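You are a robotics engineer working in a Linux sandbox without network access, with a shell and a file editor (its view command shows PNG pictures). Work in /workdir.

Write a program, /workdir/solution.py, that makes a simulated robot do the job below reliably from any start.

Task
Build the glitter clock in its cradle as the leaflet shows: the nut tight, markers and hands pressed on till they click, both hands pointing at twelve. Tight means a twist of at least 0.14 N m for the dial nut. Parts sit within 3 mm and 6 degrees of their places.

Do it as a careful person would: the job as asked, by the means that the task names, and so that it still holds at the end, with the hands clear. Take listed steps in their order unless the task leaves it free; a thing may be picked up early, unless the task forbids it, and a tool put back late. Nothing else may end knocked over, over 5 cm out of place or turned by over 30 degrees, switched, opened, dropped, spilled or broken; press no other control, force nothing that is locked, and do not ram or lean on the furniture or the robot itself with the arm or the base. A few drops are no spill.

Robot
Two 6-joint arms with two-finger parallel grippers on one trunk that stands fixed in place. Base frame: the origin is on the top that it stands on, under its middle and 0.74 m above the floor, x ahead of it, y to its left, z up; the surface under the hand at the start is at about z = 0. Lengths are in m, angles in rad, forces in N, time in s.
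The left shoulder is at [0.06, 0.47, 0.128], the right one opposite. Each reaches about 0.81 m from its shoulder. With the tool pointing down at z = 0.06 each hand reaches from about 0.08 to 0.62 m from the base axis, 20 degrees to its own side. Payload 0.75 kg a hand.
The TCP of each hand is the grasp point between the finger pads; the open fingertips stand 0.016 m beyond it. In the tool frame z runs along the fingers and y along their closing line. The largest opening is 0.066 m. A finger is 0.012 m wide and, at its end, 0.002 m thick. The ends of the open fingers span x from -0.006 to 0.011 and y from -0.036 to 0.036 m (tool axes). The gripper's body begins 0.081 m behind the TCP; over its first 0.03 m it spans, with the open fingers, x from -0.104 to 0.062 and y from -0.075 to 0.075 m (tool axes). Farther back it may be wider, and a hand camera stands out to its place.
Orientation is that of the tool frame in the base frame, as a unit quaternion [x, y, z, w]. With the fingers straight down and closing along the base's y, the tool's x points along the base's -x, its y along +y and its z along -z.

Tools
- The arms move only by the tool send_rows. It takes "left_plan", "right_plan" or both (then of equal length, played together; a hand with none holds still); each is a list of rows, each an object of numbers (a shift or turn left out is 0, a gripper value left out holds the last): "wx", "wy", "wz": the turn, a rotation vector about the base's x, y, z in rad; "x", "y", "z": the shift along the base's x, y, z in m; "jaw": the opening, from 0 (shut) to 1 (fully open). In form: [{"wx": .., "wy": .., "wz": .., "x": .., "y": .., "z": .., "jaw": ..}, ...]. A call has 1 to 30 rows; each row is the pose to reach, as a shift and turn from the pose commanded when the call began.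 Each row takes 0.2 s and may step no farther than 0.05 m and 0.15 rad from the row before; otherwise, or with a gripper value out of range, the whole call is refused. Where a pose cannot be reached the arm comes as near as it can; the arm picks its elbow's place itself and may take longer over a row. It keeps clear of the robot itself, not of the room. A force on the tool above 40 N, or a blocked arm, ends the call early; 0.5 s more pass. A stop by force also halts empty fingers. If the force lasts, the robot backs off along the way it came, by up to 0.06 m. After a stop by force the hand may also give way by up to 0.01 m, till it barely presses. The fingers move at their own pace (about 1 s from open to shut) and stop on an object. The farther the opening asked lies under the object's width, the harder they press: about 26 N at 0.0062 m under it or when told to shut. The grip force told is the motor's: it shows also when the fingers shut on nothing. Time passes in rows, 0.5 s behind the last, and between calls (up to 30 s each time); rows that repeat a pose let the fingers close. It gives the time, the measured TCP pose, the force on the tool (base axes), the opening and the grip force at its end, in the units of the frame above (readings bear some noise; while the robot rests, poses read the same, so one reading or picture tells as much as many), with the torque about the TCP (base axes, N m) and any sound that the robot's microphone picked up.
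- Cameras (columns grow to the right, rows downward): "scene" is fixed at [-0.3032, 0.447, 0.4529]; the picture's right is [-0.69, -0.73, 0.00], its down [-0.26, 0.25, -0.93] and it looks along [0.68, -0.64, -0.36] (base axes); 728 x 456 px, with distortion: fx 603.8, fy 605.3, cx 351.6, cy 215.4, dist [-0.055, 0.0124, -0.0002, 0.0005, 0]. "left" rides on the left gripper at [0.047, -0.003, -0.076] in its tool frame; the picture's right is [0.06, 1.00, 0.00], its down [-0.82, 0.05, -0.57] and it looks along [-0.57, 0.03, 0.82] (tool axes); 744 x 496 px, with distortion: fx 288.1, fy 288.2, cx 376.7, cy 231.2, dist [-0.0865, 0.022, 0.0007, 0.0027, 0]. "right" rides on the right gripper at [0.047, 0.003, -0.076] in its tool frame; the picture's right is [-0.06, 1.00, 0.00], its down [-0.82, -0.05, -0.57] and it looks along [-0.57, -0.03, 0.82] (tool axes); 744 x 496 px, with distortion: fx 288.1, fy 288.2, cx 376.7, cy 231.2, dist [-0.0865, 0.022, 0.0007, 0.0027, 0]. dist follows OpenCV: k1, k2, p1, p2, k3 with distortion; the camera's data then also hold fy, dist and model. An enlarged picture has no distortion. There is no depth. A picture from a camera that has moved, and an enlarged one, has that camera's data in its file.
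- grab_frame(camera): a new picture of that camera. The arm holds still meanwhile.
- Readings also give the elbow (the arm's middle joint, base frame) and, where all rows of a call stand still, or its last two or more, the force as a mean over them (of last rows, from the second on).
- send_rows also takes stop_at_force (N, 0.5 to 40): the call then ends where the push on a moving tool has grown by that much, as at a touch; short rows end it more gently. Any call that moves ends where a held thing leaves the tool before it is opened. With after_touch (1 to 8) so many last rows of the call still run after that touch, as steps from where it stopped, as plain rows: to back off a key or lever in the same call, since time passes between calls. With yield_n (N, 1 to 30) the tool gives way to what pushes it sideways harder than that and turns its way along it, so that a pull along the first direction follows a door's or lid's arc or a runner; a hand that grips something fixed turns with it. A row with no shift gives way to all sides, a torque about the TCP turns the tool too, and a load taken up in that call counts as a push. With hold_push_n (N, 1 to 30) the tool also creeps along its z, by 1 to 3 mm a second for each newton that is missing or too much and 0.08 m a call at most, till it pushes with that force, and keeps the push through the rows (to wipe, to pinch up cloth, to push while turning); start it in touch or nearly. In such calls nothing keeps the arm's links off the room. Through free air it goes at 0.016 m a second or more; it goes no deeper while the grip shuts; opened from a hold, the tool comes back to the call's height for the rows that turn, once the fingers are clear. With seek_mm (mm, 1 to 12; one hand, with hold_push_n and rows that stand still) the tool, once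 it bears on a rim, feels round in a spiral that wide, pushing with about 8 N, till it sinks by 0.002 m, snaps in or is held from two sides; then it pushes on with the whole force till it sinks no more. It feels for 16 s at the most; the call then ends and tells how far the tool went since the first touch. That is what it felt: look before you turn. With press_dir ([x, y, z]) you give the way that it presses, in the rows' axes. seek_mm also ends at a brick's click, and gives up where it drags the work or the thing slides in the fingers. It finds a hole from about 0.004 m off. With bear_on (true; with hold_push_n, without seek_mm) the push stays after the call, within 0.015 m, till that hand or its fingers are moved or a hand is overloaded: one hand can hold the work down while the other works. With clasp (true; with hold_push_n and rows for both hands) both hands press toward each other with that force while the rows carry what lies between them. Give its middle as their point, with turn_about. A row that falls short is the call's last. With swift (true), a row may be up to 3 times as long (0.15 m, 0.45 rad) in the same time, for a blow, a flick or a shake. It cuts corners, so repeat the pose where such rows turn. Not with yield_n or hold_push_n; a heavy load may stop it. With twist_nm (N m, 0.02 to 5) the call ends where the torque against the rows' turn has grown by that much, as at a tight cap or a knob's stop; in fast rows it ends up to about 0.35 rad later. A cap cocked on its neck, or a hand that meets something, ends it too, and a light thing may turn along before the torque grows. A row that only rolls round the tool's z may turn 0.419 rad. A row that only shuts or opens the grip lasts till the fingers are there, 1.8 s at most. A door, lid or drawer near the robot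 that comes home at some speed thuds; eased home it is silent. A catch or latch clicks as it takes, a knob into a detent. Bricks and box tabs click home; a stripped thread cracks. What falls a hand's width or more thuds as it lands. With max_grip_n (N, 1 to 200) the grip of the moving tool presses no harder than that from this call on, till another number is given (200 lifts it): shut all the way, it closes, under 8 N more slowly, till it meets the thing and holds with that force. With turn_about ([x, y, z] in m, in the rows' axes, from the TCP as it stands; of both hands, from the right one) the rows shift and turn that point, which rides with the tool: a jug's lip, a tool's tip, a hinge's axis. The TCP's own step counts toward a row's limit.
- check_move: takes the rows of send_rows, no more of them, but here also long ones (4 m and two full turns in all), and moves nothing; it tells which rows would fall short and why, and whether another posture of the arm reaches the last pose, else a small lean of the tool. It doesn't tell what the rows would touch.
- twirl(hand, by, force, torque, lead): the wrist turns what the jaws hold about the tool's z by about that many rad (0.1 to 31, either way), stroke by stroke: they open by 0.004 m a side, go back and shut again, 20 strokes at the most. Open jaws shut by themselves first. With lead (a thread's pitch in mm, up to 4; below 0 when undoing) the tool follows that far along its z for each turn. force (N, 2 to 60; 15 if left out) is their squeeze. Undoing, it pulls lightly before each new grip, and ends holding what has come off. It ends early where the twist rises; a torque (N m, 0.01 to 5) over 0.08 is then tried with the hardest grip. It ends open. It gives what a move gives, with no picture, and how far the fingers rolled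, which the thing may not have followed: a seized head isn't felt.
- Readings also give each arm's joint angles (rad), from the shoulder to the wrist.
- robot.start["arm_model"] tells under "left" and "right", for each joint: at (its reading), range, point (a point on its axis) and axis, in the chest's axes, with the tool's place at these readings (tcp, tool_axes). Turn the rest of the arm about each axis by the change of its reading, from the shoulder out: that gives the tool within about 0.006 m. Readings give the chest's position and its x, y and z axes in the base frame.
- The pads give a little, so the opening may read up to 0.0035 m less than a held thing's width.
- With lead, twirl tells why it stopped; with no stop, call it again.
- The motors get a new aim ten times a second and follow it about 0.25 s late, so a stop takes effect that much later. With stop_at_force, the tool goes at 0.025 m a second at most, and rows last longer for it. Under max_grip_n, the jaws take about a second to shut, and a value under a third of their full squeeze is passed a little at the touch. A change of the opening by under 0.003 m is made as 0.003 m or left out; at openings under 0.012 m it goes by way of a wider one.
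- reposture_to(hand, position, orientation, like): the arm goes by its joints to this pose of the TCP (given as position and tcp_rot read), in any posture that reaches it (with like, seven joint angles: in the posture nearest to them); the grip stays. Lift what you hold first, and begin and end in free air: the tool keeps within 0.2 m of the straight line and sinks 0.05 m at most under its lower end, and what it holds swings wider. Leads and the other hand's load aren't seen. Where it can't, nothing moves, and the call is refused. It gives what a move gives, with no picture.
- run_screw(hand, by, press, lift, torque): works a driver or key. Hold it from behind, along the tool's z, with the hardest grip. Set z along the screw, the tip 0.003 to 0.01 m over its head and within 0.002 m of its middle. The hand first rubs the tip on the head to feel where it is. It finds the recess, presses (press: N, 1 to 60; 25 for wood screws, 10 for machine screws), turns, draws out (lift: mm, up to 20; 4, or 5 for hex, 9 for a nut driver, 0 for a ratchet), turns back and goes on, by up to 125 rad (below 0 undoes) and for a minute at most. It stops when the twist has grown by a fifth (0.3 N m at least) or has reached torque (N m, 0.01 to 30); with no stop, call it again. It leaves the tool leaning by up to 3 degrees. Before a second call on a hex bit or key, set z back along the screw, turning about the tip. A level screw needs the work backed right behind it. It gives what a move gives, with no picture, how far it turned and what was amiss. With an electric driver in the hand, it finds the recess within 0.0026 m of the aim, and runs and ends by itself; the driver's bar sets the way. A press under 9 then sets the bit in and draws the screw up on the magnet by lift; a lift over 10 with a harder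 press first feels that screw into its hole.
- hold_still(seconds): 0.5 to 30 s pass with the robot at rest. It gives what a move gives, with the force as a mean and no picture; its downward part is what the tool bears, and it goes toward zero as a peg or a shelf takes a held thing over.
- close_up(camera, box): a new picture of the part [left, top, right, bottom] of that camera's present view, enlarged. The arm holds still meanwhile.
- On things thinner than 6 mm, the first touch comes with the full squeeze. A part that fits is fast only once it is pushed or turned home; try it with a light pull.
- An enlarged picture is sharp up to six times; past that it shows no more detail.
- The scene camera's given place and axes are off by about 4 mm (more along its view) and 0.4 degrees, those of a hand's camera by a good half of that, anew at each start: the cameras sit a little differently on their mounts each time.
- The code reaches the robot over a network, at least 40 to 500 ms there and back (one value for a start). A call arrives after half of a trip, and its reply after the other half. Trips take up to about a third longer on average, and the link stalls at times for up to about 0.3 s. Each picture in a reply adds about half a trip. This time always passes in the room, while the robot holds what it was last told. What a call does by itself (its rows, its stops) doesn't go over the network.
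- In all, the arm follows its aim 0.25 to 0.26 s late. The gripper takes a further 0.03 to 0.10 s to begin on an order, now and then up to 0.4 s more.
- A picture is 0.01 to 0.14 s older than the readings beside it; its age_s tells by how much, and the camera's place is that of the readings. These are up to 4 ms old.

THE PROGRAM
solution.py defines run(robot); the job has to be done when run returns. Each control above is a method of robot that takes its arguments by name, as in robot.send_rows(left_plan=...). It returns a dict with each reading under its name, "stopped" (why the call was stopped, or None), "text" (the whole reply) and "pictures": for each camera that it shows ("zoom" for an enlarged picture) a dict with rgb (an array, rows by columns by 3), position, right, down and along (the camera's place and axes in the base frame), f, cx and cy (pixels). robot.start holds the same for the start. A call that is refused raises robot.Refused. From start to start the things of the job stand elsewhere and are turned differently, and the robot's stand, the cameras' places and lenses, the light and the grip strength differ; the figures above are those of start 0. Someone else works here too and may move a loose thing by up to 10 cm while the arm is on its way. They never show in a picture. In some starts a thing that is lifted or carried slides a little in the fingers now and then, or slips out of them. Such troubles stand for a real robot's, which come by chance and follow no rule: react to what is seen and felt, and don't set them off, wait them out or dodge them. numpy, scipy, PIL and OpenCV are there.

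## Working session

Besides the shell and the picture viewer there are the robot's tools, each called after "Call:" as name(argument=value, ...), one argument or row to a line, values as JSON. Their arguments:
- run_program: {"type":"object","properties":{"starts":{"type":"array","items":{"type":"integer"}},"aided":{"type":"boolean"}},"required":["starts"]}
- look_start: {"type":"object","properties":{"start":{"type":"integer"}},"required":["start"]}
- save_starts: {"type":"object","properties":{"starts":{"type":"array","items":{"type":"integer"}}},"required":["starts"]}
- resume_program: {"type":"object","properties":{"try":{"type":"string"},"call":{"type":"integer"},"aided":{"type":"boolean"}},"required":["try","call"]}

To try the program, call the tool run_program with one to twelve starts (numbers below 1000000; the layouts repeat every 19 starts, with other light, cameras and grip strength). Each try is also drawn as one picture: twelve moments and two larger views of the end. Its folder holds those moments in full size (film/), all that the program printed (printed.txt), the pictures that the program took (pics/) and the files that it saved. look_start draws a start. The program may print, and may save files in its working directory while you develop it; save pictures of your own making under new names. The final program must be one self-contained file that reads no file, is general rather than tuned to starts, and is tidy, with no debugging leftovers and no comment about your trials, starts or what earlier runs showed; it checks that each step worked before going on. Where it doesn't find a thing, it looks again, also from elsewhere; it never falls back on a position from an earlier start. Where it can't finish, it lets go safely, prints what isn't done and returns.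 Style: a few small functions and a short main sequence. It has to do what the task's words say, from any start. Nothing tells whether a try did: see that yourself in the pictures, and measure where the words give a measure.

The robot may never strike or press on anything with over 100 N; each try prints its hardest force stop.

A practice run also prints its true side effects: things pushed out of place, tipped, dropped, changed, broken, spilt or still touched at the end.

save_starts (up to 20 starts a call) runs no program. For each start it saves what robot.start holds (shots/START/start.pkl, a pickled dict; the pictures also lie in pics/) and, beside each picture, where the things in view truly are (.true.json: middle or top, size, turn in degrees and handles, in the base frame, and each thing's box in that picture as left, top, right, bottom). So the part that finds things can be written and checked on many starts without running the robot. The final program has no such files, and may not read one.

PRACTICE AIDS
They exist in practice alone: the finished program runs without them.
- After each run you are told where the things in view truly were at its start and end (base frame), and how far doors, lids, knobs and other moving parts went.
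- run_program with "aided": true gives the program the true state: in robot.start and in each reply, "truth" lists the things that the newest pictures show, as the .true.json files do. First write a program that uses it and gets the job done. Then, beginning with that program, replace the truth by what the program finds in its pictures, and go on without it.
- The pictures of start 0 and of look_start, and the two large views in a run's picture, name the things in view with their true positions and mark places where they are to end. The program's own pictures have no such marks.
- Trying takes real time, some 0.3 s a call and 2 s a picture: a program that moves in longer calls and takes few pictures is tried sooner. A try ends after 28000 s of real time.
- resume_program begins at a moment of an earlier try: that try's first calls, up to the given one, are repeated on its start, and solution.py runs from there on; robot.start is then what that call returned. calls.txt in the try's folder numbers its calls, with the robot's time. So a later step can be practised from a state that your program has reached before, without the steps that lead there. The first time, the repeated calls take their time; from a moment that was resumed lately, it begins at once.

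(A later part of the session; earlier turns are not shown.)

```bash
cd /workdir/dev; cat src/b_vision.py
```

```text
from a_geom import *  # DEV


# ---------------------------------------------------------------- pictures and colours

def camera_pose(data):
    axes = np.array([data["right"], data["down"], data["along"]]).T
    return pose(data["position"], Rotation.from_matrix(axes).as_matrix())


def ramp(value, low, high):
    return np.clip((value - low) / (high - low), 0, 1)


# How much a colour looks like a material. Its arguments are logarithms, all zero for the bare table.
def green(red, blue, light):
    return ramp(-red, 0.12, 0.28) * ramp(blue, 0.5, 0.3) * ramp(light, -1.5, -1.1)


def brown(red, blue, light):
    return ramp(red, 0.1, 0.24) * ramp(red + 0.3 * blue, 0.0, 0.1) * ramp(blue, 0.1, -0.05)


def gold(red, blue, light):
    return ramp(blue, -0.2, -0.5) * ramp(red + 0.3 * blue, 0.1, 0.0)


def black(red, blue, light):
    return ramp(light - 2.5 * np.clip(blue, 0, 0.2), -0.65, -1.15) * ramp(blue, -0.5, -0.25)


def pale(red, blue, light):
    return ramp(blue + 0.4 * red, 0.04, 0.12) * ramp(blue, 0.9, 0.7) * ramp(light, -1.5, -1.1)


def navy(red, blue, light):
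    return ramp(blue, 0.6, 0.8)


def plain(red, blue, light):
    return ramp(light, -1.0, -0.6) * ramp(abs(red), 0.2, 0.14) * ramp(blue, -0.25, -0.15) * ramp(blue, 0.6, 0.4)


def paleness(red, blue, light):
    return np.clip(blue + 0.4 * red, -0.05, 0.15)


class Picture:
    """A picture with its camera's true pose and the colour that the table has in that camera."""

    def __init__(self, data, camera, tint=(1, 1, 1), fingers=()):
        self.rgb = cv2.GaussianBlur(data["rgb"].astype(np.float32), (0, 0), 0.8)
        self.size = np.array(self.rgb.shape[1::-1])
        self.focal = np.array([data["f"], data.get("fy", data["f"])])
        self.centre = np.array([data["cx"], data["cy"]])
        self.lens = np.array(data.get("dist", np.zeros(5)), float)
        self.camera = camera
        self.white = np.array(tint) * np.percentile(self.rgb[::8, ::8, 1], 80)
        self.clear = ~self.covered_by(fingers)

    def covered_by(self, solids):
        mask = np.zeros(self.rgb.shape[:2], np.uint8)
        for solid in solids:
            ahead = solid[(solid - self.camera[:3, 3]) @ self.camera[:3, 2] > 0.005]
            if len(ahead) > 2:
                cv2.fillConvexPoly(mask, cv2.convexHull(self.project(ahead).astype(np.int32)), 1)
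        return mask > 0

    def hide(self, solids, in_front=()):
        """Leave out these convex solids and what lies behind them."""
        self.clear = self.clear & (self.covered_by(in_front) | ~self.covered_by(solids))

    def project(self, points):
        local = (points - self.camera[:3, 3]) @ self.camera[:3, :3]
        flat = local[..., :2] / np.maximum(local[..., 2:], 0.005)
        square = np.minimum((flat ** 2).sum(-1, keepdims=True), 4)
        k1, k2, p1, p2 = self.lens[:4]
        skew = np.array([p2, p1])
        bent = flat * (1 + square * (k1 + square * k2) + 2 * (flat @ skew)[..., None]) + square * skew
        return bent * self.focal + self.centre

    def on_level(self, pixels, height):
        """Where the rays of these pixels meet a level plane."""
        matrix = np.array([[self.focal[0], 0, self.centre[0]], [0, self.focal[1], self.centre[1]], [0, 0, 1]])
        flat = cv2.undistortPoints(np.array(pixels, float).reshape(-1, 1, 2), matrix, self.lens)[:, 0]
        rays = np.c_[flat, np.ones(len(flat))] @ self.camera[:3, :3].T
        return self.camera[:3, 3] + rays * (height - self.camera[2, 3]) / np.minimum(rays[:, 2:], -0.01)

    def sample(self, pixels):
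        return cv2.remap(self.rgb, pixels.astype(np.float32), None, cv2.INTER_LINEAR)

    def shows(self, pixels):
        """Which pixels lie in the picture, clear of the fingers."""
        spots = np.clip(pixels, 0, self.size - 1)
        return (spots == pixels).all(-1) & self.clear[spots[..., 1].astype(int), spots[..., 0].astype(int)]

    def likeness(self, material, rgb=None):
        logs = np.log(((self.rgb if rgb is None else rgb) + 3) / (self.white + 3).astype(np.float32))
        return material(logs[..., 0] - logs[..., 1], logs[..., 2] - logs[..., 1], logs[..., 1])

    def pixels_per_metre(self, point):
        return self.focal[0] / max((point - self.camera[:3, 3]) @ self.camera[:3, 2], 0.01)


# ---------------------------------------------------------------- shapes of the parts (sizes in mm)

def lathe(*profile, at=(0, 0), sides=32):
    """Points of a round solid from (radius, height) pairs."""
    angles = np.arange(sides) * 2 * np.pi / sides
    return MM * np.array([(at[0] + radius * np.cos(a), at[1] + radius * np.sin(a), z)
                          for radius, z in profile for a in angles])


def slab(width, length, corner, heights, at=(0, 0)):
    """Points of a plate with round corners."""
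    points = lathe(*[(corner, z) for z in heights])
    outward = np.sign(np.round(points[:, :2], 9) + 1e-12 * points[:, 1::-1])
    points[:, :2] += MM * (outward * (width / 2 - corner, length / 2 - corner) + at)
    return points


class Shape:
    """A part: convex solids that make its outline, closed lines marked on its top, and pieces of another colour.

    A part in another attitude is a shape of its own, which knows its `kind` and how that is laid in it.
    """

    def __init__(self, name, material, solids, marks=(), extras=(), kind=None, laying=pose()):
        self.name, self.material, self.solids, self.marks = name, material, solids, marks
        self.extras, self.kind, self.laying, self.pattern = extras, kind or self, laying, None
        self.bulk = [solid for piece in (self, *extras) for solid in piece.solids]
        points = np.vstack(solids)
        self.radius, self.height = norm(points[:, :2], axis=1).max(), points[:, 2].max()
        self.middle, self.size = (points.max(0) + points.min(0)) / 2, np.ptp(points, axis=0)
        self.blocks = []
        for solid in self.bulk:
            middle, half = (solid.max(0) + solid.min(0))[:2] / 2, np.ptp(solid, axis=0)[:2] / 2
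            corner = min((half.sum() - np.abs(solid[:, :2] - middle).sum(1).max()) / (2 - 2 ** 0.5), *half)
            self.blocks.append((middle, half - corner, corner, solid[:, 2].max()))

    def distance(self, points):
        """How far points in the shape's own frame are from it and from all that lies under it."""
        gaps = []
        for middle, core, corner, top in self.blocks:
            beside = norm(np.maximum(np.abs(points[..., :2] - middle) - core, 0), axis=-1) - corner
            gaps.append(outside(beside, points[..., 2] - top))
        return np.min(gaps, 0)


def outside(beside, above):
    return np.where((beside > 0) & (above > 0), np.hypot(beside, above), np.maximum(beside, above))


def marker(radius, height):
    return [lathe((radius - 0.85, 0), (radius, 0.85), (radius, height - 2.2), (radius - 1.05, height - 0.6),
                  (radius - 3.2, height))]


def on_its_side(shape):
    """The shape of a marker that lies with its top toward y."""
    laying = pose((0, -shape.height / 2, shape.radius)) @ spin(0, -np.pi / 2)
    return Shape("lying " + shape.name, shape.material, [moved(laying, shape.solids[0])], kind=shape, laying=laying)


def clock_hand(*blade):
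    corners = [(side * x, y, z) for x, y in blade for side in (-1, 1) for z in (0, 3.8)]
    return [lathe((7.9, 0), (7.9, 8.3)), MM * np.array(corners)]


def socket_place(hour):
    return 66 * np.array([np.sin(hour * np.pi / 6), np.cos(hour * np.pi / 6)])


TRAY = Shape("tray", green, [slab(130, 175, 7, (6.9, 7))])
CRADLE = Shape("cradle", brown, [slab(140, 140, 9, (0, 13.7)), slab(73, 83, 3, (13, 35), at=(0, 5))]
               + [lathe((6.8, 13), (6.8, 42), at=at) for at in itertools.product((-50, 50), repeat=2)])
SHAFT = Shape("shaft", gold, [lathe((4, 16), (4, 33.3), (3.3, 34)), lathe((1.5, 42.5), (1.5, 48), (1, 48.5))])
MOVEMENT = Shape("movement", black, [slab(56, 56, 3, (0, 16)), slab(18, 20, 3, (0, 16), at=(0, 28))], extras=[SHAFT])
DIAL = Shape("dial", pale, [lathe((80, 1.5), (79.8, 9.6), sides=120)],
             [lathe((7.13 if hour % 3 else 8.7, 10), at=socket_place(hour)) for hour in range(12)])
NUMERAL = slab(26, 20, 2, (10,), at=(0, 46))
NUT = Shape("nut", gold, [lathe((10.9, 0), (10.9, 8.8))])
LARGE = Shape("large marker", gold, marker(7.9, 16))
SMALL = Shape("small marker", black, marker(6.3, 15.8))
POCKETED = Shape("small marker in a pocket", black, [*SMALL.solids, lathe((7.5, 2.9), (7.5, 3))], kind=SMALL)
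HOUR_HAND = Shape("hour hand", black, clock_hand((3.5, 5), (4.35, 23.7), (0.8, 35.85)))
MINUTE_HAND = Shape("minute hand", gold, clock_hand((3.4, 5), (4.25, 42.1), (0.8, 54.1)))
ROUND, HANDS, LYING = [NUT, LARGE, SMALL], [HOUR_HAND, MINUTE_HAND], [on_its_side(LARGE), on_its_side(SMALL)]


# ---------------------------------------------------------------- fitting a shape to its edges

def contour(picture, shape, frame, count):
    """Points on the shape's outline and marks, their outward normals in the picture, and which are marks."""
    pieces = list(shape.solids) + list(shape.marks)
    hulls = []
    for piece in pieces:
        pixels = picture.project(moved(frame, piece))
        order = cv2.convexHull(pixels.astype(np.float32), returnPoints=False)[:, 0]
        steps = np.roll(pixels[order], -1, 0) - pixels[order]
        lengths = norm(steps, axis=1) + 1e-9
        hulls.append((piece[order], pixels[order], steps[:, ::-1] * (1, -1) / lengths[:, None], lengths))
    spacing = sum(hull[3].sum() for hull in hulls) / count
    found = []
    for index, (corners, _, normals, lengths) in enumerate(hulls):
        ends = np.r_[0, np.cumsum(lengths)]
        along = np.interp(np.arange(spacing / 2, ends[-1], spacing), ends, np.arange(len(ends)))
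        edge = along.astype(int)
        points = corners[edge] + (np.roll(corners, -1, 0) - corners)[edge] * (along - edge)[:, None]
        keep, is_mark = np.ones(len(points), bool), index >= len(shape.solids)
        pixels = picture.project(moved(frame, points))
        for other, (_, outer, sides, _) in enumerate(hulls[:len(shape.solids)]):
            if other != index and not is_mark:
                keep &= (pixels @ sides.T - (outer * sides).sum(1)).max(1) > 1.5
        found.append(np.c_[points, normals[edge], np.full(len(points), is_mark)][keep])
    found = np.vstack(found)
    return found[:, :3], found[:, 3:5], found[:, 5] > 0


def find_edges(picture, material, pixels, normals, is_mark, reach):
    """How far along each normal the material ends, how clearly, and whether that spot is in view."""
    stride = max(1.0, reach / 14)
    offsets = np.arange(-17, 18) * stride
    line = pixels[:, None] + offsets[:, None] * normals[:, None]
    across = stride * normals[:, None, ::-1] * (1, -1)
    colours = np.mean([picture.sample(line + side * across) for side in (-1.5, 0, 1.5)], 0)
    like, shown = picture.likeness(material, colours), picture.shows(line)
    step = norm(colours[:, 4:-2] - colours[:, 2:-4], axis=2) / picture.white[1]
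    lit = ramp(colours[:, 6:, 1] / picture.white[1], 0.15, 0.3)
    ending = np.where(is_mark[:, None], 0.5, np.clip(like[:, :-6] - like[:, 6:], 0, 1)) * lit
    score = step * ending * shown[:, 6:] * shown[:, :-6] * ramp(np.abs(offsets[3:-3]), 1.5 * reach + 1, reach / 3)
    best = score.argmax(1)[:, None]
    near = np.clip(best + np.arange(-2, 3), 0, score.shape[1] - 1)
    peak = np.take_along_axis(step, near, 1)
    peak = np.maximum(peak - peak.max(1, keepdims=True) / 2, 0) + 1e-9
    shift = (offsets[3:-3][near] * peak).sum(1) / peak.sum(1)
    return shift, ramp(score.max(1), 0.01, 0.08), shown[:, 14] & shown[:, 20]


FACE = 10 * MM
PATTERN_STEP, PATCH = 0.3 * MM, 14


def pattern_in(picture, frame, margin=0):
    """The fine glitter pattern on the dial's face as this picture shows it; NaN where it is hidden."""
    axis = np.arange(-270 - margin, 271 + margin) * PATTERN_STEP
    face = np.stack([*np.meshgrid(axis[::10], axis[::10]), np.full((len(axis[::10]),) * 2, FACE)], -1)
    index = np.stack(np.meshgrid(*[np.arange(len(axis), dtype=np.float32) / 10] * 2), -1)
    pixels = cv2.remap(picture.project(moved(frame, face)).astype(np.float32), index, None, cv2.INTER_LINEAR)
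    grey = np.log(picture.sample(pixels).mean(2) + 10)
    detail = np.clip(cv2.GaussianBlur(grey, (0, 0), 0.8) - cv2.GaussianBlur(grey, (0, 0), 5), -0.15, 0.15)
    return np.where(picture.shows(pixels), detail, np.nan)


def find_patches(picture, pattern, frame, reach):
    """Points of the dial's face, the points where their patches of pattern seem to be, and how sure that is."""
    span = int(reach / PATTERN_STEP) + 2
    margin = 10 * (span // 10 + 1)
    seen, found = pattern_in(picture, frame, margin), []
    for row, column in itertools.product(range(PATCH + 14, 520, 22), repeat=2):
        point = (np.array([column, row]) - 270) * PATTERN_STEP
        patch = pattern[row - PATCH:row + PATCH + 1, column - PATCH:column + PATCH + 1]
        if np.isnan(patch).any() or np.isnan(seen[row + margin, column + margin]):
            continue
        window = seen[row + margin - PATCH - span:row + margin + PATCH + span + 1,
                      column + margin - PATCH - span:column + margin + PATCH + span + 1]
        score = cv2.matchTemplate(np.nan_to_num(window), patch, cv2.TM_CCOEFF_NORMED)
        i, j = np.add(np.unravel_index(score[1:-1, 1:-1].argmax(), (2 * span - 1,) * 2), 1)
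        sides = np.array([[score[i, j - 1], score[i - 1, j]], [score[i, j + 1], score[i + 1, j]]])
        fraction = np.clip((sides[1] - sides[0]) / np.maximum(4 * score[i, j] - 2 * sides.sum(0), 1e-6), -1, 1)
        shifted = point + (np.array([j, i]) - span + fraction) * PATTERN_STEP
        found.append([*point, FACE, *shifted, FACE, ramp(score[i, j], 0.4, 0.65)])
    found = np.reshape(found, (-1, 7))
    return found[:, :3], found[:, 3:6], found[:, 6]


class Fit:
    """A shape's pose fitted to pictures, searching ever less far (`reaches`, mm) round its edges or pattern.

    `slack` tells how far (mm, degrees) the shape may plausibly be from the guess, along the axes of `pivot`,
    a frame fixed to the shape.
    """

    def __init__(self, pictures, shape, guess, slack, reaches, count=160, pivot=pose()):
        self.pictures, self.shape, self.pose, self.pivot = pictures, shape, guess, pivot
        spread = np.array(slack) * np.repeat([MM, DEG], 3)
        trust = 4 if shape.pattern is None else 1
        pieces = [(shape, count)] + [(extra, count / 3) for extra in shape.extras]
        for reach in np.array(reaches) * MM:
            rows = np.vstack([self.equations(picture, reach, *piece) for picture in pictures for piece in pieces])
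            slopes, gaps, clarity, shown = rows[:, :6], rows[:, 6], rows[:, 7], rows[:, 8]
            drift, change = to_vector(inv(guess @ pivot) @ self.pose @ pivot), np.zeros(6)
            for tolerance in np.maximum(reach / np.array([1, 2, 3, 4, 6]), 0.12 * MM):
                weights = clarity / (1 + ((gaps - slopes @ change) / tolerance) ** 2) ** 2 / (trust * tolerance) ** 2
                self.information = slopes.T * weights @ slopes
                change = np.linalg.solve(self.information + np.diag(spread ** -2.0),
                                         slopes.T * weights @ gaps - drift / spread ** 2)
            self.pose = self.changed(change)
        self.support = (clarity / (1 + ((gaps - slopes @ change) / (reach / 3)) ** 4)).sum()
        self.match = self.support / max(shown.sum(), count / 5)

    def changed(self, change):
        return self.pose @ self.pivot @ from_vector(change) @ inv(self.pivot)

    def equations(self, picture, reach, shape, count):
        scale = picture.pixels_per_metre(self.pose[:3, 3])
        if shape.pattern is None:
            points, normals, is_mark = contour(picture, shape, self.pose, count)
            pixels = picture.project(moved(self.pose, points))
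            shift, clarity, shown = find_edges(picture, shape.material, pixels, normals, is_mark, reach * scale)
        else:
            points, found, clarity = find_patches(picture, shape.pattern, self.pose, reach)
            shift = (picture.project(moved(self.pose, found)) - picture.project(moved(self.pose, points))).ravel()
            normals = np.tile(np.eye(2), (len(points), 1))
            points, clarity, shown = np.repeat(points, 2, 0), np.repeat(clarity, 2), np.ones(len(shift))
        nudged = picture.project(moved(self.changed(np.eye(7, 6) * 1e-6), points))
        slopes = ((nudged[:6] - nudged[6]) * normals).sum(2).T / 1e-6
        return np.c_[slopes / scale, shift / scale, clarity, shown]


def learn_pattern(pictures, frame):
    """The dial's pattern between its sockets, pooled from pictures of it in this pose."""
    views = np.ma.masked_invalid([pattern_in(picture, frame) for picture in pictures])
    pattern = np.ma.median(views, 0).filled(np.nan).astype(np.float32)
    x, y = np.meshgrid(*[np.arange(-270, 271) * PATTERN_STEP / MM] * 2)
    for middle, radius in [((0, 0), 5)] + [(socket_place(hour), 7) for hour in range(12)]:
        pattern[np.hypot(x - middle[0], y - middle[1]) < radius] = np.nan
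    pattern[np.hypot(x, y) > 79] = np.nan
    return pattern


# ---------------------------------------------------------------- finding things in a wide picture

class Blob:
    """A patch of one material, measured on a level plane."""

    def __init__(self, picture, outline, height):
        self.edge = picture.on_level(outline, height)[:, :2].astype(np.float32)
        middle, sides, angle = cv2.minAreaRect(self.edge)
        self.middle, self.width, self.length = np.array(middle), min(sides), max(sides)
        self.direction = (angle + 90 * (sides[1] > sides[0])) * DEG
        self.area = cv2.contourArea(self.edge)
        self.slant = np.arctan2(norm(self.middle - picture.camera[:2, 3]), picture.camera[2, 3] - height)
        self.whole = picture.shows(outline[:, None] + np.array([(3, 0), (-3, 0), (0, 3), (0, -3)])).all()


def blobs(picture, material, height, smallest, neck=1):
    """Patches of a material that are at least `smallest` across, parted where less than `neck` pixels join them."""
    mask = ((picture.likeness(material) > 0.5) & picture.clear).astype(np.uint8)
    cv2.drawContours(mask, cv2.findContours(mask, cv2.RETR_EXTERNAL, cv2.CHAIN_APPROX_NONE)[0], -1, 1, cv2.FILLED)
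    mask = cv2.morphologyEx(mask, cv2.MORPH_OPEN, cv2.getStructuringElement(cv2.MORPH_ELLIPSE, (neck, neck)))
    outlines = cv2.findContours(mask, cv2.RETR_EXTERNAL, cv2.CHAIN_APPROX_NONE)[0]
    found = [Blob(picture, outline[:, 0], height) for outline in outlines if len(outline) > 16]
    return [blob for blob in found if blob.area > smallest ** 2 and blob.slant < 62 * DEG]


def table_tint(pictures):
    """The commonest colour in the upper part of these raw pictures, with green as 1."""
    rgb = np.vstack([cv2.blur(data["rgb"].astype(np.float32), (3, 3))[:170:4, ::4].reshape(-1, 3)
                     for data in pictures]) + 3
    rgb = rgb[rgb[:, 1] > np.percentile(rgb[:, 1], 30)]
    chroma = np.log(rgb[:, ::2] / rgb[:, 1:2])
    counts, reds, blues = np.histogram2d(*chroma.T, bins=[np.arange(-0.3, 0.5, 0.02), np.arange(-0.7, 0.2, 0.02)])
    i, j = np.unravel_index(cv2.GaussianBlur(counts, (0, 0), 1).argmax(), counts.shape)
    red, blue = np.median(chroma[norm(chroma - (reds[i] + 0.01, blues[j] + 0.01), axis=1) < 0.06], 0)
    return np.exp([red, 0, blue])
```

```bash
cd /workdir/runs; ls | tail -30 | tr '\n' ' '; echo; ls 044_start2; grep -l "out of reach" -r 04[0-9]_* --include=*.txt | head -20; grep -h "out of reach" -r 04[0-9]_* --include=*.txt | cut -c1-330 | head -12; cat /workdir/dev/o.py
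```

```text
028_start0 029_start0 030_start0 031_start0 032_start0 033_start0 034_start0 035_start0 036_start0 037_start0 038_start0 039_start0 040_start0 041_start1 041_start2 041_start3 041_start4 042_start3 043_start1 044_start10 044_start2 044_start3 044_start5 044_start6 044_start7 044_start8 044_start9 045_start2 046_start2 047_start2 
calls.txt
film
film.png
log.txt
meta.pkl
pics
printed.txt
solution.py
047_start2/printed.txt
right hand out of reach, approached as far as the arm can: row 3 (row 3: the arm would meet the robot's body; short by 0.008 m and 0.0 rad)
['stopped', 'text', 't', 'left_position', 'left_tcp_rot', 'left_ft_force', 'left_torque', 'left_width', 'left_grip_force', 'left_joint angles', 'left_elbow', 'right_position', 'right_tcp_rot', 'right_ft_force', 'right_torque', 'right_width', 'right_grip_force', 'right_joint angles', 'right_elbow', 'right hand out of reach, appro
"""offline: pictures of a run"""
import sys; sys.path.insert(0,'/workdir/dev')
from h import *
import json,importlib,cv2
builtins.log=print
_top=sorted(f for f in os.listdir('/workdir/dev/src') if f.endswith('.py'))[-1][:-3]
globals().update({k:v for k,v in vars(importlib.import_module(_top)).items() if not k.startswith('__')})
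class Run:
    def __init__(s,name):
        s.dir=sorted(glob.glob(f'/workdir/runs/{name}*'))[0]; s.meta={}; f=open(s.dir+'/meta.pkl','rb')
        while True:
            try: m=pickle.load(f); s.meta[m['k']]=m
            except EOFError: break
        s.files=[(p[:-5]+'.png',json.load(open(p))) for p in sorted(glob.glob(s.dir+'/pics/*.json')) if '.true' not in p]
        for m in s.meta.values():
            if m['pattern'] is not None: DIAL.pattern=m['pattern']
    def file(s,k):
        m=s.meta[k]; c=[f for f,j in s.files if abs(j['f']-m['data']['f'])<.06 and np.abs(np.subtract(j['position'],m['data']['position'])).max()<1e-4 and abs(j['cx']-m['data']['cx'])<.06]
        n=sum(1 for i in s.meta if i<k and s.meta[i]['data']['f']==m['data']['f'] and s.meta[i]['data']['cx']==m['data']['cx'] and np.abs(np.subtract(s.meta[i]['data']['position'],m['data']['position'])).max()<1e-4)
        return c[min(n,len(c)-1)]
    def arm(s,k):
        m=s.meta[k]; a=Arm.__new__(Arm); a.side=m['side']; a.shoulder=np.array([.06,.47 if a.side=='left' else -.47,.128]); a.errors,a.tint,a.mount,a.width=m['errors'],m['tint'],m['mount'],m['opening']; a.scene=Scene(); a.load=a.hold=None
        a.joints=solve_joints(camera_pose(m['data'])@inv(a.mount),a.shoulder); return a
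    def pic(s,k,cal=None):
        m=s.meta[k]; a=s.arm(cal or k); p=a.develop({**m['data'],'rgb':cv2.imread(s.file(k))[:,:,::-1],'opening':m['opening']}); p.tool=a.true_tool(p.joints); p.truth=m['truth']; p.things=m['things']; return p
def show(p,size=None,gain=170):
    im=np.clip(p.data['rgb']*(gain/p.white[1]),0,255).astype(np.uint8)[:,:,::-1].copy()
    return im if size is None else cv2.resize(im,size,interpolation=cv2.INTER_AREA)
def dots(im,p,pts,col=(0,255,0),r=20):
    for a in p.project(np.reshape(pts,(-1,3))): cv2.circle(im,tuple(int(v) for v in np.clip(a,-1e4,1e4)*16),r,col,-1,cv2.LINE_AA,4)
    return im
def draw(p,shape,T,reach=1,count=120,size=None,im=None):
    im=show(p) if im is None else im
    pts,n,mk=contour(p,shape,T,count); uv=p.project(moved(T,pts)); sh,cl,shown=find_edges(p,shape.material,uv,n,mk,reach*MM*p.pixels_per_metre(T[:3,3]))
    for a,b,c,d in zip(uv,n,sh,cl):
        cv2.circle(im,tuple(int(v) for v in a*16),24,(0,255,0) if d>.3 else (0,0,255),-1,cv2.LINE_AA,4)
        if d>.3: cv2.line(im,tuple(int(v) for v in a*16),tuple(int(v) for v in (a+b*c)*16),(255,255,0),1,cv2.LINE_AA,4)
    return im if size is None else cv2.resize(im,size,interpolation=cv2.INTER_AREA)
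def mont(ims,cols,size=None,name='/tmp/m1.png'):
    if size: ims=[cv2.resize(i,size,interpolation=cv2.INTER_AREA) for i in ims]
    ims=list(ims)+[ims[0]*0]*(-len(ims)%cols); cv2.imwrite(name,np.vstack([np.hstack(ims[i:i+cols]) for i in range(0,len(ims),cols)]))
if __name__=='__main__':
    r=Run(sys.argv[1]); cols=int(sys.argv[2]); w=int(sys.argv[3]); ims=[]
    for k in map(int,sys.argv[4:]):
        im=show(r.pic(k)); sc=min(w/im.shape[1],w*.75/im.shape[0]); im=cv2.resize(im,None,fx=sc,fy=sc,interpolation=cv2.INTER_AREA); c=np.zeros((int(w*.75)+1,w+1,3),np.uint8); c[:im.shape[0],:im.shape[1]]=im; cv2.putText(c,str(k),(4,18),0,.6,(0,0,255),2); ims.append(c)
    mont(ims,cols)
def load(name):
    n,c,start,DIAL.pattern,st=pickle.load(open(f'/workdir/dev/cp/{name}.pkl','rb')); return st
```

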